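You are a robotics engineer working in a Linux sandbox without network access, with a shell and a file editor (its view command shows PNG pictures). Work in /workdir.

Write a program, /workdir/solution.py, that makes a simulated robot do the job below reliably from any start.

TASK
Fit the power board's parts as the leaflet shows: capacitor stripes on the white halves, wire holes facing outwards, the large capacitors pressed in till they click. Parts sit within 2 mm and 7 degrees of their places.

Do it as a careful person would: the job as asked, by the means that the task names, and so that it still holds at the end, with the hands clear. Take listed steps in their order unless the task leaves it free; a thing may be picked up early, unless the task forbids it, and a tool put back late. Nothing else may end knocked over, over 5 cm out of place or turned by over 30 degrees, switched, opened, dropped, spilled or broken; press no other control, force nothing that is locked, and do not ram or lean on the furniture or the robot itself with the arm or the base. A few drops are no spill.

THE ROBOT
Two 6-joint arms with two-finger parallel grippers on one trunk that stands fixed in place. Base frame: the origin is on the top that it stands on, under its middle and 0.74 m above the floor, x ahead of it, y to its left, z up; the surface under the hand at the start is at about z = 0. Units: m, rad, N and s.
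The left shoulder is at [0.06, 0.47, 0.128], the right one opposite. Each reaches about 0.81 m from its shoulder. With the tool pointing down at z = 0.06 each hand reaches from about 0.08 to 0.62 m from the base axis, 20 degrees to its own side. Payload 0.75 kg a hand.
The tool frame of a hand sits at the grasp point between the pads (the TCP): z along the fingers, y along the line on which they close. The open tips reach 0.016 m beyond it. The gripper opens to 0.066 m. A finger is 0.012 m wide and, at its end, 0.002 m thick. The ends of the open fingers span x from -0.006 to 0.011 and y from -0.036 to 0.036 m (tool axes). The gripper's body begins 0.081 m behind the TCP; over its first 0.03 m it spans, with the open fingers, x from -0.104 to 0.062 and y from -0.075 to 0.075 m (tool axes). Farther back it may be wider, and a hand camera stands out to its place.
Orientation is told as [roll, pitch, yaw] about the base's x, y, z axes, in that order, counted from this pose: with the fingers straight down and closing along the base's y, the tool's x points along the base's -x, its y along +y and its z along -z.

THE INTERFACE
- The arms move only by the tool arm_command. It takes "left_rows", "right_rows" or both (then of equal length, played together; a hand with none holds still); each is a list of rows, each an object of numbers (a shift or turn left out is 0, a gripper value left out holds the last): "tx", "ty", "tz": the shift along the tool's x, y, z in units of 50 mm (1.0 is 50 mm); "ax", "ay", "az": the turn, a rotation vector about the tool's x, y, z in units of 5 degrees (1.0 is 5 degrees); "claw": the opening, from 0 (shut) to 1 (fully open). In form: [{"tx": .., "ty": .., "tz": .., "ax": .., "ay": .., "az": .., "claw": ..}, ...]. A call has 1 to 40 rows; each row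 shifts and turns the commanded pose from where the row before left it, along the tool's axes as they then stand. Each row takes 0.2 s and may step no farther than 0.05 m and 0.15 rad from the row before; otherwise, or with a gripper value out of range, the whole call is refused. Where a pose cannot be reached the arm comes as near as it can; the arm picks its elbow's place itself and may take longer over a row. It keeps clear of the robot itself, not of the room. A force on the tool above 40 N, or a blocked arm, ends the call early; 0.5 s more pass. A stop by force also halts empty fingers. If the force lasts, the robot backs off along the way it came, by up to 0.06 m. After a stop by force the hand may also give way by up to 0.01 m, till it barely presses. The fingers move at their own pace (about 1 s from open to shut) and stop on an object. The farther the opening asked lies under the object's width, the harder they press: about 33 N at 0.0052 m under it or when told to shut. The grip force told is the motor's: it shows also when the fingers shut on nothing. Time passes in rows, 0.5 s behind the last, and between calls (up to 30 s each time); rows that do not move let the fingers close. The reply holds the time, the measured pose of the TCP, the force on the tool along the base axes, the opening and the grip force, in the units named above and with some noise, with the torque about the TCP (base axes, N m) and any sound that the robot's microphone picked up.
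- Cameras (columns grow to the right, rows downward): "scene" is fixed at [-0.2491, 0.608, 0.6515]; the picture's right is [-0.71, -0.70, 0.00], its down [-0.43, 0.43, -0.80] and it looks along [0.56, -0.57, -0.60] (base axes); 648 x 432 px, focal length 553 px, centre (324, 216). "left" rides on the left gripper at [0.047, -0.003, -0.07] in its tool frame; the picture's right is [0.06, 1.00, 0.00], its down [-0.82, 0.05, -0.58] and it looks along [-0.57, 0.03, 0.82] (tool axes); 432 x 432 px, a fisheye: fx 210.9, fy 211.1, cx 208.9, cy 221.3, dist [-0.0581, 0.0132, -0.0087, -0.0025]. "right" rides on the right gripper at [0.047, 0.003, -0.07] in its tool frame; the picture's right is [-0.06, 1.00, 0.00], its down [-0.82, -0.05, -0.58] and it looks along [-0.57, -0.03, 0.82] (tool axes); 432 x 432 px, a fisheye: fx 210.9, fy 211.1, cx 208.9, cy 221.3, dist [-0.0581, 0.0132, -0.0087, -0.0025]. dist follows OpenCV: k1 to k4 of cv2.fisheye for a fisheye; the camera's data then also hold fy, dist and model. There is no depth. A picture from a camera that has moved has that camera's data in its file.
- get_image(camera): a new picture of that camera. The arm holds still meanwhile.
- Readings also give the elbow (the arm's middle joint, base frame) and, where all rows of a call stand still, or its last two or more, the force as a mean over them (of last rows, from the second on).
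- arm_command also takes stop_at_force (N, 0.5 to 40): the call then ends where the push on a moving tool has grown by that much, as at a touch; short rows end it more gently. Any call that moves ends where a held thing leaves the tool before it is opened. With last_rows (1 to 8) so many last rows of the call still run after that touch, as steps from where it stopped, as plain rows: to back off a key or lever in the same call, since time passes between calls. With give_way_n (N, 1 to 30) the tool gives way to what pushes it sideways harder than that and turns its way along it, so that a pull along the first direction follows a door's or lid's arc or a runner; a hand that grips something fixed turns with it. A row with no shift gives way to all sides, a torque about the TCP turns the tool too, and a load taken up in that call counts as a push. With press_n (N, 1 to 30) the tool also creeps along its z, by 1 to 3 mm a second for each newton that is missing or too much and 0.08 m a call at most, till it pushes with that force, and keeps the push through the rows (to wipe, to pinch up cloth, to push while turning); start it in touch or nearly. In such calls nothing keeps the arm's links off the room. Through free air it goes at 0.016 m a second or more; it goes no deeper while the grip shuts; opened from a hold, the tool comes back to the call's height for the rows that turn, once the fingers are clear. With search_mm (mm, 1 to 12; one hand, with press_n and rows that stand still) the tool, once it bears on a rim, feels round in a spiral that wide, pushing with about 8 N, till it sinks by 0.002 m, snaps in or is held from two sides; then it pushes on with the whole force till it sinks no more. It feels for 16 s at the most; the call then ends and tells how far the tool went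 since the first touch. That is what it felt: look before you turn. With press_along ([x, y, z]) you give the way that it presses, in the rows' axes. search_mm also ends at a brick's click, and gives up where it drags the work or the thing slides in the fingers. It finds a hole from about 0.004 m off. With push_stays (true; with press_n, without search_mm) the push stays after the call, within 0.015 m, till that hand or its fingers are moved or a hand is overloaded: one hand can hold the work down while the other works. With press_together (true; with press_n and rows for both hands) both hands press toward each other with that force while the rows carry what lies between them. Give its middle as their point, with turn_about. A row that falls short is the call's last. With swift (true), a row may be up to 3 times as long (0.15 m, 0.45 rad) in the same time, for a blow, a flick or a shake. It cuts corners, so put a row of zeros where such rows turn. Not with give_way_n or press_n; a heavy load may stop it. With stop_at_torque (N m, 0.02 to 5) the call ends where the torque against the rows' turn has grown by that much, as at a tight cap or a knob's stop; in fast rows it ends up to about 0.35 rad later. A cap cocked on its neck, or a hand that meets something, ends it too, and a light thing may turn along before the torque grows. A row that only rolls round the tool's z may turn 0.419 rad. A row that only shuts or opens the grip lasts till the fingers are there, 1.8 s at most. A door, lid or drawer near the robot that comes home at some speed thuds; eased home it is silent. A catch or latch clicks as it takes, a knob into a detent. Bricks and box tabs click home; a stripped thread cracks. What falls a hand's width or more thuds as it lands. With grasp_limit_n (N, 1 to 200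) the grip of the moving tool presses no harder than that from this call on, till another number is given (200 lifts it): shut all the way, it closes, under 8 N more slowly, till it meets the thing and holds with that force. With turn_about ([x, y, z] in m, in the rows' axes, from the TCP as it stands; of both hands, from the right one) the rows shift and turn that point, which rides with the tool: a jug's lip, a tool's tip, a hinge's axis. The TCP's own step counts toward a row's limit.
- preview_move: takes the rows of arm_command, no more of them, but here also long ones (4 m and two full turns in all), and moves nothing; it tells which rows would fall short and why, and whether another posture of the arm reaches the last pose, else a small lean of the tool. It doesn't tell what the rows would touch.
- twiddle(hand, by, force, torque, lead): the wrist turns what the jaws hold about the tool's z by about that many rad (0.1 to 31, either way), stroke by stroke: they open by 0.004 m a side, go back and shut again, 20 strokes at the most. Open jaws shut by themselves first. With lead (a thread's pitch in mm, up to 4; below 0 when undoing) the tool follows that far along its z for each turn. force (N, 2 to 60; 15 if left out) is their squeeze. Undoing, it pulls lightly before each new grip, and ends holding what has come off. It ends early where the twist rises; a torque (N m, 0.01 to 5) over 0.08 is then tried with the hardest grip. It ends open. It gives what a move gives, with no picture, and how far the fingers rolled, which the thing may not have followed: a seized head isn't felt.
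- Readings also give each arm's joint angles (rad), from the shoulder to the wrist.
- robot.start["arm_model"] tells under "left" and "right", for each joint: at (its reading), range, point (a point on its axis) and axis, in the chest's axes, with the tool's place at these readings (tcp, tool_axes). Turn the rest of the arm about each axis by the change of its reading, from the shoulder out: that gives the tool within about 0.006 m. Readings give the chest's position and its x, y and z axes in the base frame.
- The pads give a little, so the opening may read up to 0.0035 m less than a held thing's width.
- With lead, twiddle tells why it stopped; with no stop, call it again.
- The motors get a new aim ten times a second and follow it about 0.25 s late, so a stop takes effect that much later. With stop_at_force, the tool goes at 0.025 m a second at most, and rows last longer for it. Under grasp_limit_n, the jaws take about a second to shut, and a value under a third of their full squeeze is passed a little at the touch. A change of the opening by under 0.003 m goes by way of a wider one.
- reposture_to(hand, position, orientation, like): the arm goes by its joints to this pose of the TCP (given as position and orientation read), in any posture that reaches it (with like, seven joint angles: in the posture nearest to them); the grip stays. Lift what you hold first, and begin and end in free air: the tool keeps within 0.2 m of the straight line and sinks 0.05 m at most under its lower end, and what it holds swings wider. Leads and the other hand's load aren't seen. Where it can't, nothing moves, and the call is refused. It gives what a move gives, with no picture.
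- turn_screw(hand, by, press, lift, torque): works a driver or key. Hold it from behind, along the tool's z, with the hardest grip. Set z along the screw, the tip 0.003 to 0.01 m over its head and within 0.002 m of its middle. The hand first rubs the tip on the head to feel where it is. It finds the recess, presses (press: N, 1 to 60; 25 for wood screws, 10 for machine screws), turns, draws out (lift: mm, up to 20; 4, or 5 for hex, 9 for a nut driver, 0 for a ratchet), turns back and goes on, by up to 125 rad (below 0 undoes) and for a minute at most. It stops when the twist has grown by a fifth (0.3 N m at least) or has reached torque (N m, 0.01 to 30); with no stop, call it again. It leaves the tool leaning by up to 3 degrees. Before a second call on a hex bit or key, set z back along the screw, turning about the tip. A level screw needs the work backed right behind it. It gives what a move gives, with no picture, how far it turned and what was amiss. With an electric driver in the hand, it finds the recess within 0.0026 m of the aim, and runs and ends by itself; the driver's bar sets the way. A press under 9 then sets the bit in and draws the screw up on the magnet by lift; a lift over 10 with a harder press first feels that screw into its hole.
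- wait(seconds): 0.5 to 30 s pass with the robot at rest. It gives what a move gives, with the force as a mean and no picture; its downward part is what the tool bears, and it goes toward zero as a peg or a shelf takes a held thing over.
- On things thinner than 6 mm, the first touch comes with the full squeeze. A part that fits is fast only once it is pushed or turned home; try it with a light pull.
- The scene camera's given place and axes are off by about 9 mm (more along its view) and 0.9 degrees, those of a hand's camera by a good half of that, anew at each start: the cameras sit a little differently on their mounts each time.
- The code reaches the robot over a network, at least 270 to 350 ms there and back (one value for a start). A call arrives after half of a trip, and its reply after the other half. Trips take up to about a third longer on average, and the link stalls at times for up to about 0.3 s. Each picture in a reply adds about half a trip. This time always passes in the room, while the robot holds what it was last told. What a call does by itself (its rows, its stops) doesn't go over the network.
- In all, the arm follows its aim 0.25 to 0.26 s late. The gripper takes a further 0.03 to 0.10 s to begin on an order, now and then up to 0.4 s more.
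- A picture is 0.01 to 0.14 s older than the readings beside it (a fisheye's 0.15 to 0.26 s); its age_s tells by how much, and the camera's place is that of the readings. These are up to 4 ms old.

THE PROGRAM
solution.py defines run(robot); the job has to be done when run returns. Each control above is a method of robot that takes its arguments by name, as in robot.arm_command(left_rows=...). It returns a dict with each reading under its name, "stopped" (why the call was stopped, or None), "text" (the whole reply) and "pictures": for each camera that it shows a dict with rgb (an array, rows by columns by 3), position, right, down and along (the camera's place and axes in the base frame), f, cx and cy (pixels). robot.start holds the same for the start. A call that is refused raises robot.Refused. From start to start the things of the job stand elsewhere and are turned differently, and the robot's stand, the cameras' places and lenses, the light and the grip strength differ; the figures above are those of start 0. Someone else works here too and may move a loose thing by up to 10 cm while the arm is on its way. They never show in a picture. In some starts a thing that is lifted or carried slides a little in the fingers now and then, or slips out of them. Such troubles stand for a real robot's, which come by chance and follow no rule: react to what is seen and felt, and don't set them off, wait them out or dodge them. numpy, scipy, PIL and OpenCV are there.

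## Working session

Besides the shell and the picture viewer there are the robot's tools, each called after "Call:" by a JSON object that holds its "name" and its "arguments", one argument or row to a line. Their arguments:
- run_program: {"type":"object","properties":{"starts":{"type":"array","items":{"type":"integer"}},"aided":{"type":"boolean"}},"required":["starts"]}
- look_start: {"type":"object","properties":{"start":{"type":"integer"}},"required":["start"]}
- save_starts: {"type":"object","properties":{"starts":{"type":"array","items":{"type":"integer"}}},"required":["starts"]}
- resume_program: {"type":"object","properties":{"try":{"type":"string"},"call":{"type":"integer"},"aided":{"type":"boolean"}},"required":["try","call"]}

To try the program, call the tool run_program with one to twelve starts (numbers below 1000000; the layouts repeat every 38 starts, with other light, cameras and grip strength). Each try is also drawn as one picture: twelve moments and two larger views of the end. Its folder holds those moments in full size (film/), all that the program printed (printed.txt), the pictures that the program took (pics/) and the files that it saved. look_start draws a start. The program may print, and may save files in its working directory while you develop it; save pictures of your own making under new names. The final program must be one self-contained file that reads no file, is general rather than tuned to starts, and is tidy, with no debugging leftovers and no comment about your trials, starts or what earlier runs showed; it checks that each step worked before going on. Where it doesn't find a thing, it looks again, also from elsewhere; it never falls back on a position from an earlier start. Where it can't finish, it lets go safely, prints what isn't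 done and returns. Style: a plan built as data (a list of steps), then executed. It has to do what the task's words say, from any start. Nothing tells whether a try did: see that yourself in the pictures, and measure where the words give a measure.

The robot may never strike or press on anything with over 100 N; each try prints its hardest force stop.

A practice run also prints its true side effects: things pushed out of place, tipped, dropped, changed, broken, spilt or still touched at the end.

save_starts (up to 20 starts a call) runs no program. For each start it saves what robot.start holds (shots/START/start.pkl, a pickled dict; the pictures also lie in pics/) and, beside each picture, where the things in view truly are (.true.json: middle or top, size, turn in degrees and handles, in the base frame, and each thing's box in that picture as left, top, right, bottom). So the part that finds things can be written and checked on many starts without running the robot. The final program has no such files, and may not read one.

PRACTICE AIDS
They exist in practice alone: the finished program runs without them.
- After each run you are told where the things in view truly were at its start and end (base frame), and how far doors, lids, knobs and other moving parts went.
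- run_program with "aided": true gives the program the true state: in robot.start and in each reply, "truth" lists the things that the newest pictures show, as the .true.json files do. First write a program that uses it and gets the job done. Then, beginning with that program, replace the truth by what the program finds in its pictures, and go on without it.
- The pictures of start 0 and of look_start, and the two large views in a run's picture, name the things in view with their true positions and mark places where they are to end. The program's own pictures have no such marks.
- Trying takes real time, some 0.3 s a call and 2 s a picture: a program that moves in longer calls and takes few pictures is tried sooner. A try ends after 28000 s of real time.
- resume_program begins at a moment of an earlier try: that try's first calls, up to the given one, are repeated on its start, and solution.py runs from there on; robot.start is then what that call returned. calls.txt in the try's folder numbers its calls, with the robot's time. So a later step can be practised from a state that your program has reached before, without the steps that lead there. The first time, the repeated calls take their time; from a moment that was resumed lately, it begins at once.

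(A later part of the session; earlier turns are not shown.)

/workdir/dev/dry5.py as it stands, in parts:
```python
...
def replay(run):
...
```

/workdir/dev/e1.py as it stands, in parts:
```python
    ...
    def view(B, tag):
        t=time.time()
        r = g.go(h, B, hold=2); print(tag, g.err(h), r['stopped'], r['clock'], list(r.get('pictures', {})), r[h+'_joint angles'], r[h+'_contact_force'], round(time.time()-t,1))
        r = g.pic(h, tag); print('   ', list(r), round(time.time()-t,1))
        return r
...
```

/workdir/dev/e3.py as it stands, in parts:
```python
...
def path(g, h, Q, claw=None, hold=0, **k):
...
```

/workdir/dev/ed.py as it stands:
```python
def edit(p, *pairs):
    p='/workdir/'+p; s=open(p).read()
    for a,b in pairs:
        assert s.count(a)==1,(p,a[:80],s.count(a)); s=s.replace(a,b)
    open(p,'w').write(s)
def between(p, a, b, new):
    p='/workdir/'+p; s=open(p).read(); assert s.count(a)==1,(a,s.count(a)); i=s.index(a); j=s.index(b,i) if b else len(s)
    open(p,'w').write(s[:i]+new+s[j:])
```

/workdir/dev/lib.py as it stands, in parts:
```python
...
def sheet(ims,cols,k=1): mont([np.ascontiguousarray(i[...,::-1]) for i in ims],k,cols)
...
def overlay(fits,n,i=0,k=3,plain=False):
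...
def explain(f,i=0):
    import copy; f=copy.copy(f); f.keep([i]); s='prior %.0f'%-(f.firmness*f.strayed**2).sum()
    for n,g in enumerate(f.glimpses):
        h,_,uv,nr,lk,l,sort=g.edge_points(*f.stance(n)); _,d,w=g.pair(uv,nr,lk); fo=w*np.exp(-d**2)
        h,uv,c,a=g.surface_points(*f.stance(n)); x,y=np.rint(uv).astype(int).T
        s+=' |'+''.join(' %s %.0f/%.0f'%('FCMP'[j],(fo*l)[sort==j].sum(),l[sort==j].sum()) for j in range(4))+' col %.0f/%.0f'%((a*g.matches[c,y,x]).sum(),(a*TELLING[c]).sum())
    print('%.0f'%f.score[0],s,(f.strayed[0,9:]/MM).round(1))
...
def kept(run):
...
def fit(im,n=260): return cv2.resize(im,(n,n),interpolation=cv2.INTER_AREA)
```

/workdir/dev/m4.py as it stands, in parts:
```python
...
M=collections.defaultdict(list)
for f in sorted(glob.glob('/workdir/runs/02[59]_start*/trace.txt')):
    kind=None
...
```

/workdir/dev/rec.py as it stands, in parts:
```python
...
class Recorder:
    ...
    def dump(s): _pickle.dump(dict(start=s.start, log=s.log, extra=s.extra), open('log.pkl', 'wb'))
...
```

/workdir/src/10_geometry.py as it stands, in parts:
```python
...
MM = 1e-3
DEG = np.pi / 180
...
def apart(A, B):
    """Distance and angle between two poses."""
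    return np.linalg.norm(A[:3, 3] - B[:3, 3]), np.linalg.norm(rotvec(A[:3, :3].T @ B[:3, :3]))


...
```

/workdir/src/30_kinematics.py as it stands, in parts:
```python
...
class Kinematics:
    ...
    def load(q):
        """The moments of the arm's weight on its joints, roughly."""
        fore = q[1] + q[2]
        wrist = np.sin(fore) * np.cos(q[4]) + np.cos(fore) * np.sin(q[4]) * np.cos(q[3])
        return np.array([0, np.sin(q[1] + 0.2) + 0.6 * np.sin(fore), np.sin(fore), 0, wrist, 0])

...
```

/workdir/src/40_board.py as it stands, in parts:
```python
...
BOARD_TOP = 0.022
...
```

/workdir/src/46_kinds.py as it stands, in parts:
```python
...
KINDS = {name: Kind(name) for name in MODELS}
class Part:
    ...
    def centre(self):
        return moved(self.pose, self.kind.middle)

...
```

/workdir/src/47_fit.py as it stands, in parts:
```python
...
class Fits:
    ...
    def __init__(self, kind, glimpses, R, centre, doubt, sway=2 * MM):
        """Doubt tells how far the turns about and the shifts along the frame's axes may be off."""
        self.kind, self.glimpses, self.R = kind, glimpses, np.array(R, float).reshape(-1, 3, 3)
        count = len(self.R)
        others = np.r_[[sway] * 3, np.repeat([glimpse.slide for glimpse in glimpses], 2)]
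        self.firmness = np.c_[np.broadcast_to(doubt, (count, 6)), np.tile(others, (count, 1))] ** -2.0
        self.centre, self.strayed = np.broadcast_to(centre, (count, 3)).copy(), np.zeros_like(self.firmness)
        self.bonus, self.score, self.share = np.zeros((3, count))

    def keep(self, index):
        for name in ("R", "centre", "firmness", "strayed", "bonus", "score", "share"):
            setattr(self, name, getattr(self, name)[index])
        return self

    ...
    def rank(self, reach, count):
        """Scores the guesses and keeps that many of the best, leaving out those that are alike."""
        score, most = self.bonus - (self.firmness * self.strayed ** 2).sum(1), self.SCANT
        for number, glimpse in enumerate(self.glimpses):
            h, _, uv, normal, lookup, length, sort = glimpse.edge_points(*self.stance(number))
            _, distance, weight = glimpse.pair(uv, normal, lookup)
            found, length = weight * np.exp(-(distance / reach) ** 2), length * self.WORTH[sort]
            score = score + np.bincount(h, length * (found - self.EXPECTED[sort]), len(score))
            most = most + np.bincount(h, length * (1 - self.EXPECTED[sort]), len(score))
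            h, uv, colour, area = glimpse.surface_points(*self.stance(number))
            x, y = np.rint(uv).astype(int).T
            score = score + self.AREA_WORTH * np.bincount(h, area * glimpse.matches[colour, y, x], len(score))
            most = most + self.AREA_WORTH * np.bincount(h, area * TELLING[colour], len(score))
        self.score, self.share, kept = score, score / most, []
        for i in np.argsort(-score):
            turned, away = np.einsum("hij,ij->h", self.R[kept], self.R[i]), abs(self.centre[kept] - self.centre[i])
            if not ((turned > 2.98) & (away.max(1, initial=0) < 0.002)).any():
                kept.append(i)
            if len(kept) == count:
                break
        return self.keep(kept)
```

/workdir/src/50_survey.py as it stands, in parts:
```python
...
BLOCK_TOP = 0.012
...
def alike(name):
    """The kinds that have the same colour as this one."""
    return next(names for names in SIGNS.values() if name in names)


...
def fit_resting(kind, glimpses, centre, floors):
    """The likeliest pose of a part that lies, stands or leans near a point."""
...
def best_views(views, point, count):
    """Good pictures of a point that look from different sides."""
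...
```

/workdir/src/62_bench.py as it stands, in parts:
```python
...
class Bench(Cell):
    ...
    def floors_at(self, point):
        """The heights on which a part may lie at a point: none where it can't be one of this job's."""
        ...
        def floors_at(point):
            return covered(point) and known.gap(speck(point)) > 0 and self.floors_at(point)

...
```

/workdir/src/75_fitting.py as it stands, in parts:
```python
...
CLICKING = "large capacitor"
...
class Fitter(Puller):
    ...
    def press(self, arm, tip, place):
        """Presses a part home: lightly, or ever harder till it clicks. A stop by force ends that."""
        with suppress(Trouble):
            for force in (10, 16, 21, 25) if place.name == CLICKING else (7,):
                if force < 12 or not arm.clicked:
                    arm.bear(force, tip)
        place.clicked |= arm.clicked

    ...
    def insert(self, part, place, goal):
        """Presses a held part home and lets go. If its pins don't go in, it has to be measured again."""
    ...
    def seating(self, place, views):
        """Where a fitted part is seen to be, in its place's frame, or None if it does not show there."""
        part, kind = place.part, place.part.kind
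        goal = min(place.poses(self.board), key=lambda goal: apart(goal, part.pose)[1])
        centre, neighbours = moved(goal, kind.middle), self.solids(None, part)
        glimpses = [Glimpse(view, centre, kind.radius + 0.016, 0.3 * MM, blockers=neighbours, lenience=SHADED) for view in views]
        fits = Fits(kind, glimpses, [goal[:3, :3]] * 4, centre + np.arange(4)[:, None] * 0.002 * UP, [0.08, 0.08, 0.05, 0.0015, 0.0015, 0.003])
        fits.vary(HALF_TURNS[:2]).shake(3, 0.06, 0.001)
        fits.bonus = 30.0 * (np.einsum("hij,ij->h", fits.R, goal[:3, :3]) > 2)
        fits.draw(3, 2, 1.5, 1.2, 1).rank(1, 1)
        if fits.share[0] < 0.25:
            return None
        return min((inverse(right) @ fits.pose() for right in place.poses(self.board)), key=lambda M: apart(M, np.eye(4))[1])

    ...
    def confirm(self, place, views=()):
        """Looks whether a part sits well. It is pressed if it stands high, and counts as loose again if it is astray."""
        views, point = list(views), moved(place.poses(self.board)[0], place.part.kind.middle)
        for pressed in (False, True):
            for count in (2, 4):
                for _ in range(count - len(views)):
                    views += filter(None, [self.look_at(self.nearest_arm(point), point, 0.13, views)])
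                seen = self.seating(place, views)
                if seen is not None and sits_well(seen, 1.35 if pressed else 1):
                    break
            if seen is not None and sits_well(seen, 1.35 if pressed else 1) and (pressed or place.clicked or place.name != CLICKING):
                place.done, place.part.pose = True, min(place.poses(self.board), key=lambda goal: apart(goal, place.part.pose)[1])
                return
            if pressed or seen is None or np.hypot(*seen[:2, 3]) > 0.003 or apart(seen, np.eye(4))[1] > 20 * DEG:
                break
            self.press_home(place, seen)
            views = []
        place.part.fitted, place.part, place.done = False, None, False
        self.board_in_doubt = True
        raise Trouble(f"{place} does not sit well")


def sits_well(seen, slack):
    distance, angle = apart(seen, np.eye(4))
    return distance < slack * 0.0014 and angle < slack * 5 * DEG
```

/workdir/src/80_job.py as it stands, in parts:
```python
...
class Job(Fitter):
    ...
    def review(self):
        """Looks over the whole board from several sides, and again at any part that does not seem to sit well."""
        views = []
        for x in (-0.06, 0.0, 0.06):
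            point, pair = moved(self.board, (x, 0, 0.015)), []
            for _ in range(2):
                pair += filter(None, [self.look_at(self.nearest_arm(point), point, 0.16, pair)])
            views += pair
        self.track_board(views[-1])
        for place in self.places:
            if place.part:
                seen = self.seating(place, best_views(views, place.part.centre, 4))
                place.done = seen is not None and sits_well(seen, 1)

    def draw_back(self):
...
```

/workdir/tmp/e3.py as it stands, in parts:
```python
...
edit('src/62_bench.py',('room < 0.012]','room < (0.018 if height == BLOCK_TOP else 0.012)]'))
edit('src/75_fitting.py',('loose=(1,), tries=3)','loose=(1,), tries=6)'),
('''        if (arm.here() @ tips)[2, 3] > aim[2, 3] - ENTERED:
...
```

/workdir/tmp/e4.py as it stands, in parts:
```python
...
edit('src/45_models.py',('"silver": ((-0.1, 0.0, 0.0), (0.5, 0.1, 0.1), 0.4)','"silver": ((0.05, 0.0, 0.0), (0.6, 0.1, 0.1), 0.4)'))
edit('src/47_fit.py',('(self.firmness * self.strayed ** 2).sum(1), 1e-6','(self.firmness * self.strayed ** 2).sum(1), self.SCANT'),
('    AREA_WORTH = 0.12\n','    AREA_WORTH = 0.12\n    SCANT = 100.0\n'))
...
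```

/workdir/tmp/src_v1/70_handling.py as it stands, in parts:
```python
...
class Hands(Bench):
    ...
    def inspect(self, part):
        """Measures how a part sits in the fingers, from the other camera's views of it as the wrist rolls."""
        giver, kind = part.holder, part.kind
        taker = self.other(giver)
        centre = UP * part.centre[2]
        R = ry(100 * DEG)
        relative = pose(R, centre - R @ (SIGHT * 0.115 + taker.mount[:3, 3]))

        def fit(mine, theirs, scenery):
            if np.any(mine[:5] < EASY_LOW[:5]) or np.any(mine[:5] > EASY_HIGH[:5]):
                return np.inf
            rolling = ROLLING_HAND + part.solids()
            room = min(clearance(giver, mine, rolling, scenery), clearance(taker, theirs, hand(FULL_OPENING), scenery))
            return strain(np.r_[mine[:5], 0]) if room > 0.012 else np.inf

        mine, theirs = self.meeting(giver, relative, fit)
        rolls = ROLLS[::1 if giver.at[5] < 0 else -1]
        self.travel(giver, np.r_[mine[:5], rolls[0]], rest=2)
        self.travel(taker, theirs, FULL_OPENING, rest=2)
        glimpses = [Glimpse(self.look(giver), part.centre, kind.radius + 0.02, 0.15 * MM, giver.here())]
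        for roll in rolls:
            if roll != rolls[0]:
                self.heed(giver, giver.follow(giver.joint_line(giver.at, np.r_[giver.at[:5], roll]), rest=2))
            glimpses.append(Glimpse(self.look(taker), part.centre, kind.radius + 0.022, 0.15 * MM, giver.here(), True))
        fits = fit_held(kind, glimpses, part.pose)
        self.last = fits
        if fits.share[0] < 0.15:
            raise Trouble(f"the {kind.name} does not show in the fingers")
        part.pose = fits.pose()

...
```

```bash
cd /workdir; python - <<'E'
import sys; sys.path.insert(0,'dev')
from ed import *
edit('src/75_fitting.py',
('''        fits.bonus = 30.0 * (np.einsum''','''        fits.bonus = 22.0 * len(views) * (np.einsum'''),
('''                if seen is not None and sits_well(seen, 1.35 if pressed else 1):
                    break
            if seen is not None and sits_well(seen, 1.35 if pressed else 1) and (pressed or place.clicked or place.name != CLICKING):
''','''                if sits_well(seen, pressed):
                    break
            if sits_well(seen, pressed) and (pressed or place.clicked or place.name != CLICKING):
'''),
('''def sits_well(seen, slack):
    distance, angle = apart(seen, np.eye(4))
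    return distance < slack * 0.0014 and angle < slack * 5 * DEG
''','''def sits_well(seen, pressed=False):
    """Whether a part is seen to be at its place. Heights show least well, so one that was pressed may seem higher."""
    return (seen is not None and np.hypot(*seen[:2, 3]) < 0.0018 and seen[2, 3] < (0.0025 if pressed else 0.0014)
            and apart(seen, np.eye(4))[1] < 5.5 * DEG)
'''))
edit('src/80_job.py',('''                seen = self.seating(place, best_views(views, place.part.centre, 4))
                place.done = seen is not None and sits_well(seen, 1)
''','''                place.done = sits_well(self.seating(place, best_views(views, place.part.centre, 4)))
'''))
E
grep -B12 "seat large.*tilt 2" runs/029_start*/trace.txt | grep -v "peck\|board q\|slide\|route" | cut -c6-170 | head -70; echo; sed -n 1,75p runs/029_start0/trace.txt | cut -c1-170 | grep -v "board q\|route"
```

```text
029_start0/trace.txt-3458  insert tilt 0
029_start0/trace.txt-3482   bear 9 [0.7 0.2 0.1] [1.1 0.3 1. ] F16
029_start0/trace.txt-3493   bear 9 [ 1.1 -1.1 -0.1] [6.1 2.  0.7] F13
029_start0/trace.txt-3504   HEARD snap
029_start0/trace.txt-3504   bear 9 [-0.5  1.4  0.7] [-0.7 -0.1 -4.2] F6
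029_start0/trace.txt-3506   bear 10 [-0.7  1.7  0.7] [-0.4 -0.1  1.5] F10
029_start0/trace.txt-3508  TROUBLE the left arm does not reach far enough ['insert', 'release', 'let_go', 'move']
029_start0/trace.txt:3524  seat large capacitor 2 0.44 [ 1.3  2.  -0.1] [-1.1 -0.3  2. ] true [1.9 0.1] z+2.1 yaw 0 tilt 2
029_start0/trace.txt:3533  seat large capacitor 4 0.41 [1.2 2.  0. ] [-1.  -0.5  1.3] true [1.9 0.1] z+2.1 yaw 0 tilt 2
029_start0/trace.txt-3533  PRESS HOME
029_start0/trace.txt-3543   touch [315.  -48.2  63.5] F [0.6, 0.3, 5.1]
029_start0/trace.txt-3544   bear 10 [  68.3 -166.1   -0.2] [ 0.8  1.1 40.7] F15
029_start0/trace.txt-3545   bear 16 [  68.3 -166.1   -0.4] [ 0.2  1.  40.3] F22
029_start0/trace.txt-3547   bear 21 [  68.3 -166.1   -0.9] [-0.2  1.1 40.2] F26
029_start0/trace.txt-3548   bear 25 [  68.2 -166.3   -0.9] [-0.2  1.  40.1] F33
029_start0/trace.txt:3556  seat large capacitor 2 0.56 [0.3 2.2 0.1] [-0.9 -0.4  1. ] true [1.9 0.1] z+1.1 yaw 0 tilt 2

029_start0/trace.txt-3578  seat film capacitor 4 0.68 [-0.9 -0.   0.2] [-0.5 -0.8 -0.3] true [ 2.  -0.2] z+0.6 yaw 0 tilt 0
029_start0/trace.txt-3578  seat screw terminal 4 0.50 [ 0.7  0.2 -0.4] [-0.4 -0.3  0.1] true [ 2.1 -0.2] z+0.6 yaw -1 tilt 0
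029_start0/trace.txt-3578  seat screw terminal 4 0.53 [-0.5  0.1 -0.1] [ 0.1 -0.1  0. ] true [ 2.1 -0.1] z+0.6 yaw 0 tilt 0
029_start0/trace.txt-3578  seat choke 4 0.58 [ 0.2 -0.  -0. ] [-0.  -0.3 -0.4] true [ 2.  -0.1] z+0.1 yaw -1 tilt 0
029_start0/trace.txt-3578  seat small capacitor 4 0.29 [-0.2 -0.7 -0.5] [-0.4  0.  -0.3] true [2. 0.] z+0.7 yaw 0 tilt 0
029_start0/trace.txt-3578  seat small capacitor 4 0.24 False true [2.  0.1] z+0.7 yaw -2 tilt 0
029_start0/trace.txt-3578  seat power relay 4 0.64 [ 1.7 -0.6 -0.2] [-0.1  0.3 -0.1] true [2.1 0. ] z+0.6 yaw 0 tilt 0
029_start0/trace.txt-3578  seat power relay 4 0.59 [ 1.2  0.8 -0.2] [-0.8  0.1  0. ] true [2.1 0.1] z+0.6 yaw 0 tilt 0
029_start0/trace.txt-3578  seat power relay 4 0.51 [ 1.6 -0.4 -0.4] [0.3 0.4 0.2] true [2.1 0.2] z+0.6 yaw 0 tilt 0
029_start0/trace.txt-3578  seat transformer 4 0.66 [ 0.4  0.8 -0.2] [-0.1 -0.3 -0.5] true [ 1.9 -0.2] z+0.1 yaw 0 tilt 0
029_start0/trace.txt-3578  seat heat sink 4 0.35 [ 0.1 -0.3  0.4] [ 0.4 -0.  -0. ] true [1.9 0.2] z+0.2 yaw 0 tilt 0
029_start0/trace.txt-3578  seat large capacitor 4 0.45 [0.2 0.1 0.4] [-0.4 -0.2  0.7] true [ 1.9 -0. ] z+1.1 yaw 0 tilt 0
029_start0/trace.txt:3578  seat large capacitor 4 0.46 [0.6 2.2 0.2] [-0.1 -0.2  1. ] true [1.9 0.1] z+1.1 yaw 0 tilt 2

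029_start2/trace.txt-2264  spot 0.53 [0. 1. 1.] [ 1.9 -3.2 -0.1]
029_start2/trace.txt-2270  closed r(0,90,h15) width 23.4/24.8
029_start2/trace.txt-2300  held 0.63 2518 rival 2351 [ 0.  1. 14.] [-0.9 -0.2  0.7] sway [1.  0.5 0.3]
029_start2/trace.txt-2300  insert tilt 1
029_start2/trace.txt-2330   HEARD snap
029_start2/trace.txt-2330   bear 9 [ 0.   0.2 -0.4] [-0.7 -0.3 -4.4] F9
029_start2/trace.txt-2332   bear 10 [ 0.1  0.2 -0.5] [-0.7 -0.5  0.6] F17
029_start2/trace.txt:2342  seat large capacitor 2 0.44 [ 0.2 -2.   0.5] [-0.1 -0.5  0.6] true [ 1.8 -0.1] z+1.1 yaw 0 tilt 2

029_start2/trace.txt-2492  seat film capacitor 4 0.68 [-1.9 -0.2  0.4] [-0.4 -0.7 -0.1] true [ 2.1 -0.3] z+0.6 yaw 0 tilt 0
029_start2/trace.txt-2492  seat buzzer 4 0.62 [ 0.8 -0.9  0. ] [-0.2  0.4 -0.3] true [2.  0.4] z+0.2 yaw 0 tilt 0
029_start2/trace.txt-2492  seat screw terminal 4 0.51 [ 0.7  1.  -0.2] [-0.2  0.2  0.6] true [ 2.3 -0.4] z+0.6 yaw 0 tilt 0
029_start2/trace.txt-2492  seat screw terminal 4 0.56 [ 0.2 -0.6 -0.1] [-0.4  0.4  0.4] true [ 2.2 -0.2] z+0.6 yaw -1 tilt 0
029_start2/trace.txt-2492  seat choke 4 0.53 [-0.3  0.  -0. ] [-0.   0.4 -0.3] true [ 2.  -0.1] z+0.1 yaw -1 tilt 0
029_start2/trace.txt-2492  seat small capacitor 4 0.28 [-1.2 -0.6  0.1] [ 0.5  0.3 -0.5] true [2.  0.1] z+0.7 yaw 0 tilt 0
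029_start2/trace.txt-2492  seat small capacitor 4 0.31 [ 0.2  0.2 -1.2] [-0.3  0.  -0.1] true [2.  0.2] z+0.7 yaw -1 tilt 0
029_start2/trace.txt-2492  seat power relay 4 0.62 [ 0.9 -0.6 -0.4] [-0.2  1.1  0.2] true [2.2 0. ] z+0.6 yaw 0 tilt 0
029_start2/trace.txt-2492  seat power relay 4 0.61 [ 0.5 -0.1 -0.4] [-0.3  0.6 -0.1] true [2.2 0.2] z+0.6 yaw 0 tilt 0
029_start2/trace.txt-2492  seat power relay 4 0.59 [ 0.2 -0.3  0.1] [ 0.2  0.3 -0.3] true [2.2 0.4] z+0.6 yaw 0 tilt 0
029_start2/trace.txt-2492  seat transformer 4 0.66 [0.4 0.4 0. ] [-0.3  0.3 -0.4] true [ 1.8 -0.3] z+0.1 yaw 0 tilt 0
029_start2/trace.txt-2492  seat heat sink 4 0.37 [-0.2 -0.   0.8] [-0.4  0.4 -0.4] true [1.8 0.4] z+0.2 yaw 1 tilt 0
029_start2/trace.txt:2492  seat large capacitor 4 0.40 [ 0.1 -1.9  0.8] [-0.   0.4  0.8] true [ 1.8 -0.1] z+1.1 yaw 0 tilt 2

029_start29/trace.txt-1990   HEARD snap
029_start29/trace.txt-1990   bear 14 [ 0.1 -0.5  0.1] [ 0.7  0.3 -5.7] F16
029_start29/trace.txt-1991   bear 10 [-0.  -0.6  0.3] [0.6 0.2 0.3] F15
029_start29/trace.txt-2007  seat large capacitor 2 0.53 [ 0.1  0.2 -0.4] [ 0.5 -0.2  1.7] true [2.2 0.1] z+0.1 yaw -0 tilt 0
029_start29/trace.txt-2014  seat large capacitor 4 0.53 [ 0.1  0.2 -0.2] [ 0.7 -0.5  1.4] true [2.2 0.1] z+0.1 yaw -0 tilt 0
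029_start29/trace.txt-2014  PRESS HOME
029_start29/trace.txt-2020   touch [308.8  47.   61.9] F [0.2, 0.6, 7.4]
029_start29/trace.txt-2022   bear 10 [165.9 -69.5   0.3] [-1.2 -0.3 39.8] F17
029_start29/trace.txt-2023   bear 16 [-165.9   69.5   -0.7] [-1.3 -0.4 39.7] F20
029_start29/trace.txt-2025   bear 21 [-165.8   69.5   -0.8] [-1.2 -0.3 39.6] F30
029_start29/trace.txt-2026   bear 25 [-165.6   69.5   -0.8] [-1.2 -0.4 39.5] F29
029_start29/trace.txt:2034  seat large capacitor 2 0.49 [ 0.4 -1.3 -0.1] [ 0.2 -0.3  1.4] true [2.2 0.1] z+1.1 yaw -0 tilt 2

029_start29/trace.txt-2190  seat film capacitor 4 0.71 [0.3 1.4 0.3] [-0.5 -0.2  0.5] true [1.9 0.4] z+0.6 yaw -0 tilt 0
029_start29/trace.txt-2190  seat buzzer 4 0.67 [-0.5 -0.9  0. ] [0.1 0.3 0.4] true [ 2.  -0.4] z+0.2 yaw -0 tilt 0
029_start29/trace.txt-2190  seat screw terminal 4 0.51 [ 0.6  0.3 -0.7] [-0.3  0.   1.2] true [1.7 0.4] z+0.6 yaw -2 tilt 0

   2  == find the board and calibrate the arms cpu 1
 113  calibrated 16 [  0.    0.  -90.2] [273.8 -21.1  22. ] cpu 8
 113  == find the parts cpu 8
 174  surveyed 14 blocks 2 cpu 76
 174  == fit the film capacitor at (-72, -14) mm of the board cpu 76
 210  examined film capacitor 0.59 -> film capacitor [ 75. 268.   4.] t91 foot -1.3 0.77 true [ 78. 265.   6.] t90
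 214  spot 0.72 [-1. -1.  0.] [ 0.  -0.9 -0.8]
 220  closed l(90,0,h5) width 25.0/26.0
 227  slide 0.0 share 0.74
 235  spot 0.66 [-1.  0. -2.] [0.9 0.7 1.2]
 241  closed r(0,90,h14) width 10.0/10.6
 271  held 0.77 1689 rival 1688 [ -0.   1. 179.] [ 0.1 -0.  -1.7] sway [1.1 2.1 1.3]
 271  insert tilt 0
 288   slide 0.3 share 0.64
 299   peck aim [0. 0.] hover [-0.2  0.3  0.3] [-0.8  0.6  1.5] end [-0.4 -0.   0.3] [-0.6  0.1 -3. ] F2
 301   bear 7 [-0.5  0.1  0.4] [-0.4  0.1 -0.1] F6
 315  seat film capacitor 2 0.78 [ 0.2 -0.4  0.2] [-0.6 -0.5  0.3] true [ 2.1 -0.2] z+0.6 yaw 0 tilt 0
 315  == fit the buzzer at (82, 0) mm of the board cpu 80
 324  examined buzzer 0.51 -> large capacitor [ 279. -155.   24.] t90 foot 12.0 0.37 true [209. 181.  29.] t2
 336  examined heat sink 0.38 -> heat sink [ 165. -286.   24.] t0 foot -0.8 0.56 true [ 167. -287.   22.] t0
 348  examined choke 0.40 -> choke [163.   7.  17.] t1 foot -0.4 0.58 true [164.   6.  14.] t0
 360  examined large capacitor 0.45 -> large capacitor [311. 258.  33.] t0 foot 7.3 0.57 true [312. 257.  30.] t0
 372  examined large capacitor 0.43 -> large capacitor [207. 182.  32.] t2 foot 6.1 0.60 true [209. 181.  29.] t2
 442  surveyed 16 blocks 2 cpu 170
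 480  examined buzzer 0.47 -> heat sink [ 281. -163.   18.] t86 foot 2.9 0.29 true [ 167. -287.   22.] t0
 492  examined choke 0.46 -> choke [163.   7.  16.] t0 foot -0.6 0.61 true [164.   6.  14.] t0
 504  examined large capacitor 0.48 -> large capacitor [208. 182.  32.] t3 foot 6.4 0.59 true [209. 181.  29.] t2
 517  examined heat sink 0.26 -> heat sink [ 165. -286.   24.] t0 foot -0.8 0.56 true [ 167. -287.   22.] t0
 532  examined heat sink 0.28 -> large capacitor [ 106. -385.   12.] t90 foot -0.1 0.33 true [209. 181.  29.] t2
 544  examined large capacitor 0.45 -> large capacitor [311. 258.  33.] t0 foot 7.1 0.54 true [312. 257.  30.] t0
 544  TROUBLE no buzzer was found ['fit', 'advance', 'locate']
 610  surveyed 16 blocks 2 cpu 276
 647  examined buzzer 0.40 -> large capacitor [ 277. -155.   24.] t91 foot 11.0 0.39 true [209. 181.  29.] t2
 660  examined heat sink 0.35 -> heat sink [ 165. -286.   24.] t0 foot -0.6 0.55 true [ 167. -287.   22.] t0
 672  examined choke 0.19 -> choke [163.   8.  16.] t1 foot -0.6 0.60 true [164.   6.  14.] t0
 684  examined large capacitor 0.47 -> large capacitor [208. 182.  32.] t2 foot 6.3 0.59 true [209. 181.  29.] t2
 696  examined large capacitor 0.44 -> large capacitor [311. 258.  33.] t0 foot 7.2 0.59 true [312. 257.  30.] t0
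 707  examined heat sink 0.21 -> None None
 716  examined heat sink 0.22 -> None None
 716  TROUBLE no buzzer was found ['fit', 'advance', 'locate']
 790  surveyed 14 blocks 2 cpu 379
 828  examined buzzer 0.52 -> large capacitor [ 278. -155.   24.] t90 foot 11.6 0.39 true [209. 181.  29.] t2
 842  examined heat sink 0.39 -> heat sink [ 165. -286.   24.] t0 foot -1.0 0.55 true [ 167. -287.   22.] t0
 856  examined choke 0.39 -> choke [163.   7.  17.] t1 foot -0.4 0.61 true [164.   6.  14.] t0
 868  examined large capacitor 0.44 -> large capacitor [208. 182.  32.] t2 foot 6.3 0.58 true [209. 181.  29.] t2
 881  examined large capacitor 0.45 -> large capacitor [311. 258.  33.] t0 foot 7.2 0.56 true [312. 257.  30.] t0
 881  TROUBLE no buzzer was found ['fit', 'advance', 'locate']
 960  surveyed 14 blocks 2 cpu 488
 998  examined buzzer 0.44 -> large capacitor [ 275. -155.   24.] t90 foot 11.1 0.38 true [209. 181.  29.] t2
1010  examined choke 0.43 -> choke [163.   7.  16.] t1 foot -0.6 0.61 true [164.   6.  14.] t0
1022  examined large capacitor 0.48 -> large capacitor [206. 181.  32.] t1 foot 6.5 0.56 true [209. 181.  29.] t2
1035  examined heat sink 0.32 -> heat sink [ 165. -286.   24.] t0 foot -0.7 0.55 true [ 167. -287.   22.] t0
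1035  TROUBLE no buzzer was found ['fit', 'advance', 'locate']
1101  surveyed 15 blocks 2 cpu 592
1139  examined buzzer 0.39 -> large capacitor [ 278. -155.   24.] t90 foot 11.7 0.36 true [209. 181.  29.] t2
1153  examined heat sink 0.35 -> heat sink [ 165. -286.   24.] t0 foot -0.7 0.54 true [ 167. -287.   22.] t0
1166  examined heat sink 0.24 -> None None
1180  examined large capacitor 0.47 -> large capacitor [207. 182.  33.] t2 foot 7.1 0.56 true [209. 181.  29.] t2
1192  examined choke 0.22 -> choke [162.   7.  17.] t0 foot -0.4 0.60 true [164.   6.  14.] t0
1204  examined large capacitor 0.41 -> large capacitor [311. 258.  33.] t0 foot 7.0 0.57 true [312. 257.  30.] t0
1204  TROUBLE no buzzer was found ['fit', 'advance', 'locate']
1278  surveyed 15 blocks 2 cpu 686
1316  examined buzzer 0.51 -> large capacitor [ 280. -155.   25.] t90 foot 12.3 0.36 true [209. 181.  29.] t2
1329  examined heat sink 0.36 -> heat sink [ 165. -286.   24.] t0 foot -0.9 0.55 true [ 167. -287.   22.] t0
1342  examined choke 0.40 -> choke [163.   7.  16.] t1 foot -0.6 0.61 true [164.   6.  14.] t0
1359  examined heat sink 0.27 -> large capacitor [156. 489.  14.] t78 foot -1.9 0.25 true [312. 257.  30.] t0
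1374  examined large capacitor 0.44 -> large capacitor [311. 257.  33.] t1 foot 6.7 0.51 true [312. 257.  30.] t0
1387  examined large capacitor 0.46 -> large capacitor [207. 182.  32.] t1 foot 6.0 0.57 true [209. 181.  29.] t2
1387  TROUBLE no buzzer was found ['fit', 'advance', 'locate']
1467  surveyed 14 blocks 2 cpu 799
```

```bash
cd /workdir; python - <<'E'
import sys; sys.path.insert(0,'dev')
from ed import *
edit('src/75_fitting.py',
('''        if fits.share[0] < 0.25:
            return None''','''        if fits.share[0] < 0.15:
            return None'''),
('''                if force < 12 or not arm.clicked:''','''                if force < 12 or not (arm.clicked or place.clicked):'''))
E
cd dev; cat > m5.py <<'E'
from lib import *
L,K,V,items=kept('029_start0'); ims=[]
for t in (324,480,647):
    w,c,kind,make=min((it for it in items if it[0]=='examine'),key=lambda it:abs(it[1]-t+5)); f=make()
    p=f.glimpses[0].eye+f.glimpses[0].axes[:,2]*f.glimpses[0].distance; print(c,p/MM)
    for n in alike('buzzer'):
        for floors in ([0.0,BLOCK_TOP,BOARD_TOP],):
            g=fit_resting(KINDS[n],f.glimpses,p,floors); print('  ',n,'%.0f %.2f'%(g.score[0],g.share[0]),(g.centre[0]/MM).round(),'tilt %.0f'%(np.arccos(g.R[0,2,2])/DEG)); explain(g)
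            if n in('buzzer','large capacitor'): ims+=[fit(overlay(g,i),320) for i in range(2)]
sheet(ims,4)
E
python m5.py
```

```text
318.5 [ 270.374 -167.625   12.838]
   buzzer 282 0.56 [ 271. -168.   12.] tilt 0
282 prior -1 | F 4/30 C 57/115 M 16/18 P 0/0 col 713/723 | F 30/42 C 103/124 M 12/17 P 0/0 col 810/832 [-0.1 -0.2  0.3 -0.1]
   choke 151 0.21 [ 275. -167.   16.] tilt 27
151 prior -1 | F 11/96 C 64/261 M 0/0 P 0/0 col 468/1547 | F 0/0 C 96/165 M 0/0 P 0/0 col 970/1027 [ 0.1  0.4 -0.5  0.1]
   heat sink 671 0.31 [ 278. -159.   28.] tilt 91
671 prior -3 | F 22/209 C 51/391 M 0/0 P 0/21 col 4679/4877 | F 7/216 C 106/420 M 0/0 P 1/23 col 2979/5255 [0.5 0.1 0.3 0.3]
   large capacitor 519 0.33 [ 279. -163.   34.] tilt 90
519 prior -1 | F 13/155 C 39/240 M 0/0 P 0/0 col 3384/3672 | F 9/141 C 79/282 M 0/0 P 2/24 col 2077/3996 [0.3 0.  0.2 0.2]
474.4 [ 270.506 -167.889   12.782]
   buzzer 284 0.56 [ 271. -167.   12.] tilt 0
284 prior -1 | F 4/30 C 57/114 M 15/18 P 0/0 col 701/715 | F 32/47 C 101/124 M 14/17 P 0/0 col 816/835 [ 0.1  0.   0.1 -0. ]
   choke 129 0.18 [ 275. -167.   16.] tilt 27
129 prior -1 | F 13/96 C 57/260 M 0/0 P 0/0 col 451/1530 | F 0/0 C 80/165 M 0/0 P 0/0 col 974/1030 [ 0.2  0.6 -0.6  0.2]
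   heat sink 662 0.30 [ 279. -159.   28.] tilt 90
662 prior -2 | F 10/207 C 51/387 M 0/0 P 0/21 col 4559/4797 | F 14/218 C 102/423 M 0/0 P 0/23 col 3112/5346 [0.3 0.1 0.3 0.1]
   large capacitor 513 0.33 [ 281. -164.   34.] tilt 89
513 prior -4 | F 14/154 C 36/237 M 0/0 P 0/3 col 3246/3597 | F 15/142 C 81/285 M 0/0 P 0/24 col 2230/4054 [-0.4 -0.6  0.9 -0.5]
642.1 [ 270.291 -167.952   12.961]
   buzzer 280 0.55 [ 271. -168.   12.] tilt 0
280 prior -1 | F 4/34 C 61/113 M 15/18 P 0/0 col 702/707 | F 32/47 C 101/123 M 11/17 P 0/0 col 810/831 [-0.1 -0.1  0.1 -0.2]
   choke 135 0.19 [ 275. -167.   16.] tilt 27
135 prior -1 | F 7/95 C 61/258 M 0/0 P 0/0 col 433/1511 | F 0/0 C 89/165 M 0/0 P 0/0 col 977/1031 [ 0.2  0.5 -0.5  0.1]
   heat sink 659 0.31 [ 276. -158.   28.] tilt 90
659 prior -2 | F 13/207 C 77/389 M 0/0 P 0/21 col 4454/4685 | F 12/215 C 101/419 M 0/0 P 0/23 col 2965/5260 [0.6 0.1 0.  0.4]
   large capacitor 498 0.32 [ 279. -162.   34.] tilt 91
498 prior -3 | F 19/152 C 35/236 M 0/0 P 0/3 col 3222/3554 | F 11/141 C 82/285 M 0/0 P 1/23 col 2073/3983 [ 0.7 -0.1  0.4  0.6]
```

View /workdir/tmp/m.png

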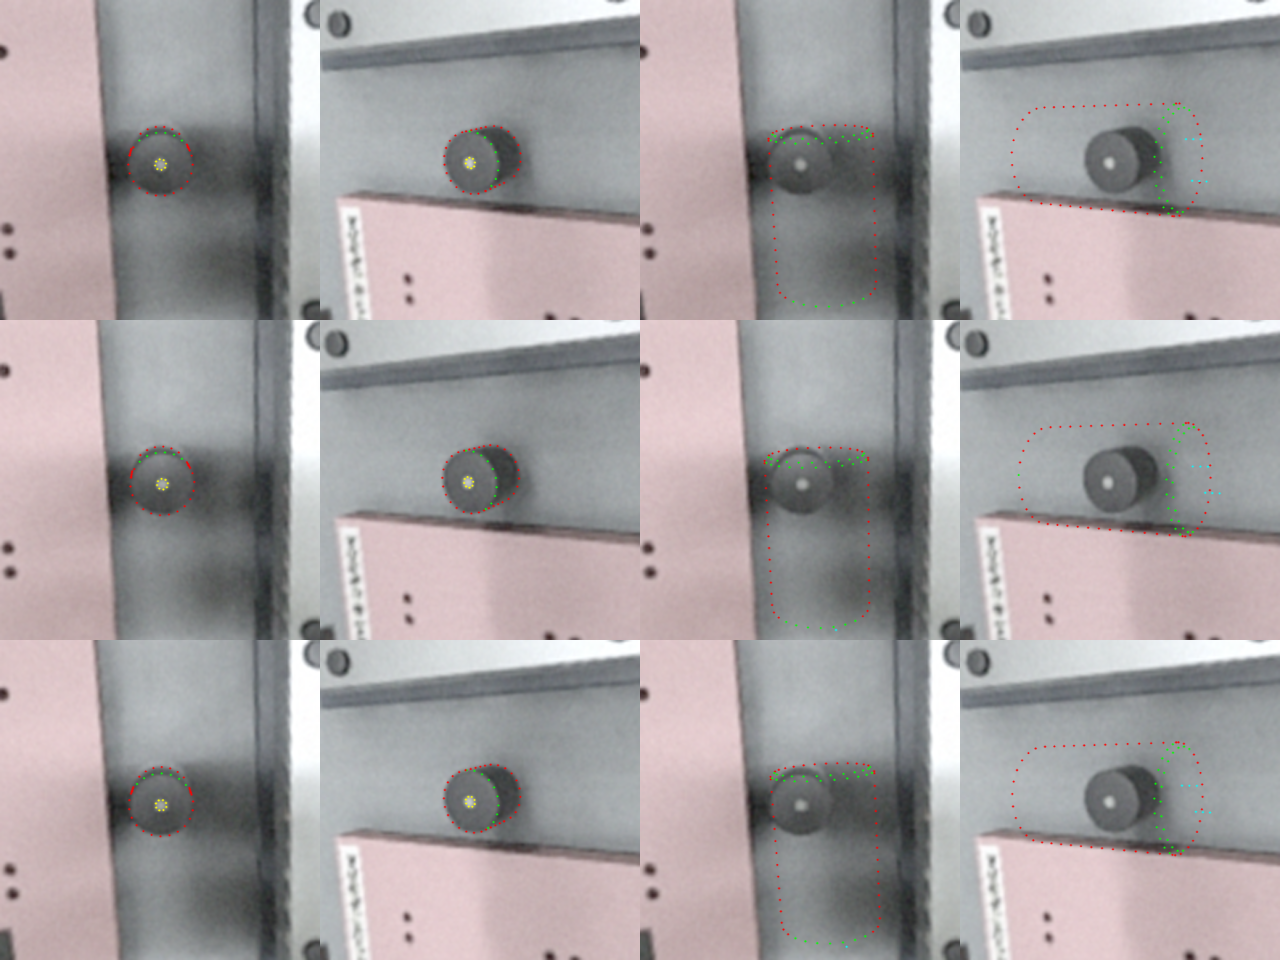

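```bash
cd /workdir/dev; cat dry5.py | head -30; cat sv2.py | head -40; python - <<'E'
import sys; sys.path.insert(0,'.')
from ed import *
import os; os.chdir('/workdir')
edit('src/47_fit.py',
('''        self.bonus, self.score, self.share = np.zeros((3, count))''','''        self.bonus, self.score, self.share, self.outlined = np.zeros((4, count))'''),
('''"bonus", "score", "share"):''','''"bonus", "score", "share", "outlined"):'''),
('''        score, most = self.bonus - (self.firmness * self.strayed ** 2).sum(1), self.SCANT
''','''        score, most = self.bonus - (self.firmness * self.strayed ** 2).sum(1), self.SCANT
        shown, edges = 0, 1.0
'''),
('''            most = most + np.bincount(h, length * (1 - self.EXPECTED[sort]), len(score))
''','''            most = most + np.bincount(h, length * (1 - self.EXPECTED[sort]), len(score))
            shown, edges = shown + np.bincount(h, length * found, len(score)), edges + np.bincount(h, length, len(score))
'''),
('''        self.score, self.share, kept = score, score / most, []''','''        self.score, self.share, self.outlined, kept = score, score / most, shown / edges, []'''))
E
```

```text
from dry import *
def replay(run):
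    L=pickle.load(open(f'/workdir/runs/{run}/log.pkl','rb')); job=Job(Fake(L['start']))
    for a in job.arms: a.set_errors(L['extra']['errors'][a.side]); a.at=a.aim=job.parking(a)
    sc=[p for w,c,p in L['extra']['kept'] if w=='scene'][0]
    job.calibration=Calibration(job.arms,L['extra']['board'])
    C=sc['fixtures']; job.corners=C
    job.blocks=together(prism(c[:4]/MM,c[4:8]/MM) for c in C[3:-3] if abs(c[:,2].max()-0.012)<1e-4); job.foreign=together(prism(c[:4]/MM,c[4:8]/MM) for c in C[3:-3] if abs(c[:,2].max()-0.012)>1e-4)
    job.move_board(job.board)
    for n,P,odds in sc['parts']: p=Part(KINDS[n],P); p.odds=odds; job.parts.append(p)
    return job
if __name__=='__main__':
    job=replay('025_start2')
    for c in job.corners: print((c[:4,:2]/MM).round().tolist(),c[:,2].max())
    for p in job.parts: print(p.kind.name,(p.centre/MM).round(),round(p.certainty,2))
    print([t for t in truth(2) if 'block' in t['name'] or 'holder' in t['name']])
from sv import *
import time
RUNS=[f'024_start{s}' for s in (2,4,5,6,15,19,20,27,29,34,35)]+['022_start0']+[f'016_start{s}' for s in (7,11,21,22,23,25,36)]
def true_parts(L,views):
    T={}
    for t in [t for v in views for t in v.truth or []]:
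        if t['name'] in KINDS: T[(t['name'],*np.round(np.array(t['centre'][:2])*100))]=t
    return list(T.values())
def get(run):
    if run.startswith('016'):
        L,K,V=load(run); job=Job(Fake(L['start']))
        for a in job.arms: a.set_errors(L['extra']['errors'][a.side]); a.at=job.parking(a)
        job.calibration=Calibration(job.arms,L['extra']['board']); views=[v for v in V if v.tag=='survey' and v.arm is not None]
    else: L,job,views=survey_views(run)
    job.blocks,job.foreign=find_fixtures(views); job.move_board(job.board)
    for v in views: v.block(job.screens)
    return L,job,views
if __name__=='__main__':
  for run in RUNS[int(sys.argv[1])::2] if sys.argv[1].isdigit() else sys.argv[1:]:
    t0=time.process_time(); L,job,views=get(run); holder=HOLDER.at(job.board)
    job.renew(views,list(KINDS),lambda p: holder.gap(speck(p))>-0.002); used=set(); out=[]
    T=true_parts(L,views)
    for t in T:
        c=np.array(t['centre']); p=min(job.parts,key=lambda p:np.linalg.norm((p.centre-c)[:2])); d=np.linalg.norm((p.centre-c)[:2])
        if d<0.02: used.add(p)
        if d>0.02: out.append('MISSED %s %s'%(t['name'],t['centre']))
        elif p.kind.name!=t['name'] or p.certainty<0.25: out.append('%s %s %.2f'%(t['name'],'' if p.kind.name==t['name'] else 'AS %s %.2f'%(p.kind.name,p.certainty),p.odds.get(t['name'],-1)))
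    print(run,len(T),'blocks',len(job.blocks.corners),out,'extra',[(p.kind.name[:6],*(p.centre[:2]/MM).round().tolist(),round(float(p.certainty),2)) for p in job.parts if p not in used],'cpu %.0f'%(time.process_time()-t0),flush=True)
```

```bash
cd /workdir/dev; cat > m6.py <<'E'
from dry5 import *
runs=sorted(d.split('/')[-1] for d in glob.glob('/workdir/runs/02[59]_start*'))[int(sys.argv[1])::2]; out=[]
for run in runs:
    job=replay(run); L,K,V,items=kept(run); done=[]
    for w,c,kind,make in items:
        if w!='examine': continue
        f=make(); g0=f.glimpses[0]; p=g0.eye+g0.axes[:,2]*g0.distance
        if sum(np.linalg.norm(p-q)<0.008 for q in done)>=2: continue
        done.append(p)
        T=[t for g in f.glimpses for t in g.view.truth or [] if t['name'] in KINDS]
        t=min(T,key=lambda t:np.linalg.norm((t['centre']-p)[:2]),default=None)
        d=np.linalg.norm((t['centre']-p)[:2]) if t else 1
        res={}
        for n in alike(kind):
            g=fit_resting(KINDS[n],f.glimpses,p,job.floors_at(p) or [0.0])
            near=min((np.linalg.norm((u['centre']-g.centre[0])[:2]) for u in T if u['name']==n),default=1)
            res[n]=(g.score[0],g.share[0],g.outlined[0],near)
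        out.append((run,c,p,t and t['name'],d,res))
    pickle.dump(out,open(f'/workdir/tmp/ex{sys.argv[1]}.pkl','wb'))
E
(python m6.py 0 & python m6.py 1; wait) 2>&1 | tail -5; cat > m7.py <<'E'
import pickle,numpy as np,collections
np.set_printoptions(precision=2,suppress=True,linewidth=200)
D=[r for i in (0,1) for r in pickle.load(open(f'/workdir/tmp/ex{i}.pkl','rb'))]; print(len(D))
R=collections.defaultdict(list); W=collections.defaultdict(list)
for run,c,p,t,d,res in D:
    for n,(s,sh,o,near) in res.items():
        if near<0.016: R[n].append((o,sh,run,c))
        elif sh>0.15: W[n].append((o,sh,t if d<0.025 else None,run,c))
for n in R:
    print(n,len(R[n]),'right: outlined pct',np.percentile([r[0] for r in R[n]],[0,5,25,50,100]),'lowest',[('%.2f/%.2f'%r[:2],r[2][4:],int(r[3])) for r in sorted(R[n])[:4]])
    print('    wrong',len(W[n]),[('%.2f/%.2f'%r[:2],r[2]) for r in sorted(W[n],key=lambda r:-r[0])[:7]],'none:',['%.2f/%.2f'%r[:2] for r in sorted(W[n],key=lambda r:-r[0]) if not r[2]][:8])
E
python m7.py
```

```text
474
film capacitor 26 right: outlined pct [0.66 0.69 0.72 0.78 0.85] lowest [('0.66/0.61', 'start5', 212), ('0.69/0.69', 'start12', 214), ('0.70/0.68', 'start2', 203), ('0.71/0.66', 'start6', 208)]
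    wrong 0 [] none: []
buzzer 47 right: outlined pct [0.36 0.65 0.72 0.76 0.82] lowest [('0.36/0.15', 'start1', 349), ('0.37/0.12', 'start36', 341), ('0.65/0.53', 'start30', 583), ('0.65/0.55', 'start30', 625)]
    wrong 154 [('0.54/0.46', 'heat sink'), ('0.53/0.47', 'heat sink'), ('0.48/0.37', 'large capacitor'), ('0.48/0.41', 'large capacitor'), ('0.47/0.26', None), ('0.47/0.34', 'large capacitor'), ('0.44/0.38', 'large capacitor')] none: ['0.47/0.26', '0.42/0.33', '0.35/0.16', '0.30/0.25', '0.30/0.17', '0.27/0.29', '0.27/0.25', '0.27/0.27']
screw terminal 61 right: outlined pct [0.33 0.54 0.59 0.64 0.79] lowest [('0.33/0.10', 'start0', 1733), ('0.53/0.43', 'start36', 613), ('0.53/0.33', 'start6', 652), ('0.54/0.35', 'start6', 765)]
    wrong 0 [] none: []
choke 27 right: outlined pct [0.6  0.6  0.66 0.69 0.75] lowest [('0.60/0.51', 'start10', 551), ('0.60/0.52', 'start5', 1094), ('0.62/0.55', 'start1', 1419), ('0.62/0.55', 'start9', 611)]
    wrong 24 [('0.69/0.23', None), ('0.51/0.22', 'screw terminal'), ('0.44/0.32', 'buzzer'), ('0.40/0.30', 'buzzer'), ('0.40/0.17', 'buzzer'), ('0.38/0.21', 'buzzer'), ('0.35/0.16', 'buzzer')] none: ['0.69/0.23', '0.24/0.17']
small capacitor 51 right: outlined pct [0.2  0.37 0.53 0.59 0.68] lowest [('0.20/0.07', 'start2', 1213), ('0.25/0.24', 'start36', 1443), ('0.36/0.37', 'start2', 1261), ('0.38/0.01', 'start2', 1146)]
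    wrong 0 [] none: []
power relay 74 right: outlined pct [0.65 0.72 0.76 0.79 0.87] lowest [('0.65/0.55', 'start12', 2442), ('0.70/0.58', 'start12', 2419), ('0.71/0.56', 'start5', 1782), ('0.71/0.55', 'start1', 1114)]
    wrong 0 [] none: []
transformer 23 right: outlined pct [0.62 0.63 0.65 0.67 0.75] lowest [('0.62/0.57', 'start27', 1270), ('0.63/0.55', 'start13', 1572), ('0.64/0.56', 'start30', 1813), ('0.64/0.62', 'start14', 1856)]
    wrong 0 [] none: []
heat sink 47 right: outlined pct [0.16 0.35 0.49 0.53 0.69] lowest [('0.16/0.23', 'start4', 1579), ('0.17/0.31', 'start4', 2177), ('0.34/0.39', 'start4', 2054), ('0.38/0.41', 'start4', 1530)]
    wrong 93 [('0.44/0.23', None), ('0.42/0.26', 'screw terminal'), ('0.42/0.25', None), ('0.40/0.24', 'screw terminal'), ('0.38/0.26', None), ('0.38/0.23', None), ('0.38/0.24', 'large capacitor')] none: ['0.44/0.23', '0.42/0.25', '0.38/0.26', '0.38/0.23', '0.37/0.18', '0.35/0.21', '0.33/0.16', '0.31/0.39']
large capacitor 57 right: outlined pct [0.49 0.57 0.6  0.64 0.72] lowest [('0.49/0.43', 'start1', 398), ('0.56/0.59', 'start14', 2183), ('0.56/0.57', 'start7', 2247), ('0.58/0.61', 'start14', 350)]
    wrong 119 [('0.51/0.57', 'heat sink'), ('0.49/0.57', 'heat sink'), ('0.49/0.53', 'heat sink'), ('0.48/0.57', 'heat sink'), ('0.47/0.50', 'heat sink'), ('0.47/0.54', 'heat sink'), ('0.46/0.53', 'heat sink')] none: ['0.44/0.39', '0.43/0.36', '0.34/0.22', '0.33/0.48', '0.33/0.37', '0.32/0.24', '0.32/0.28', '0.32/0.22']
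```

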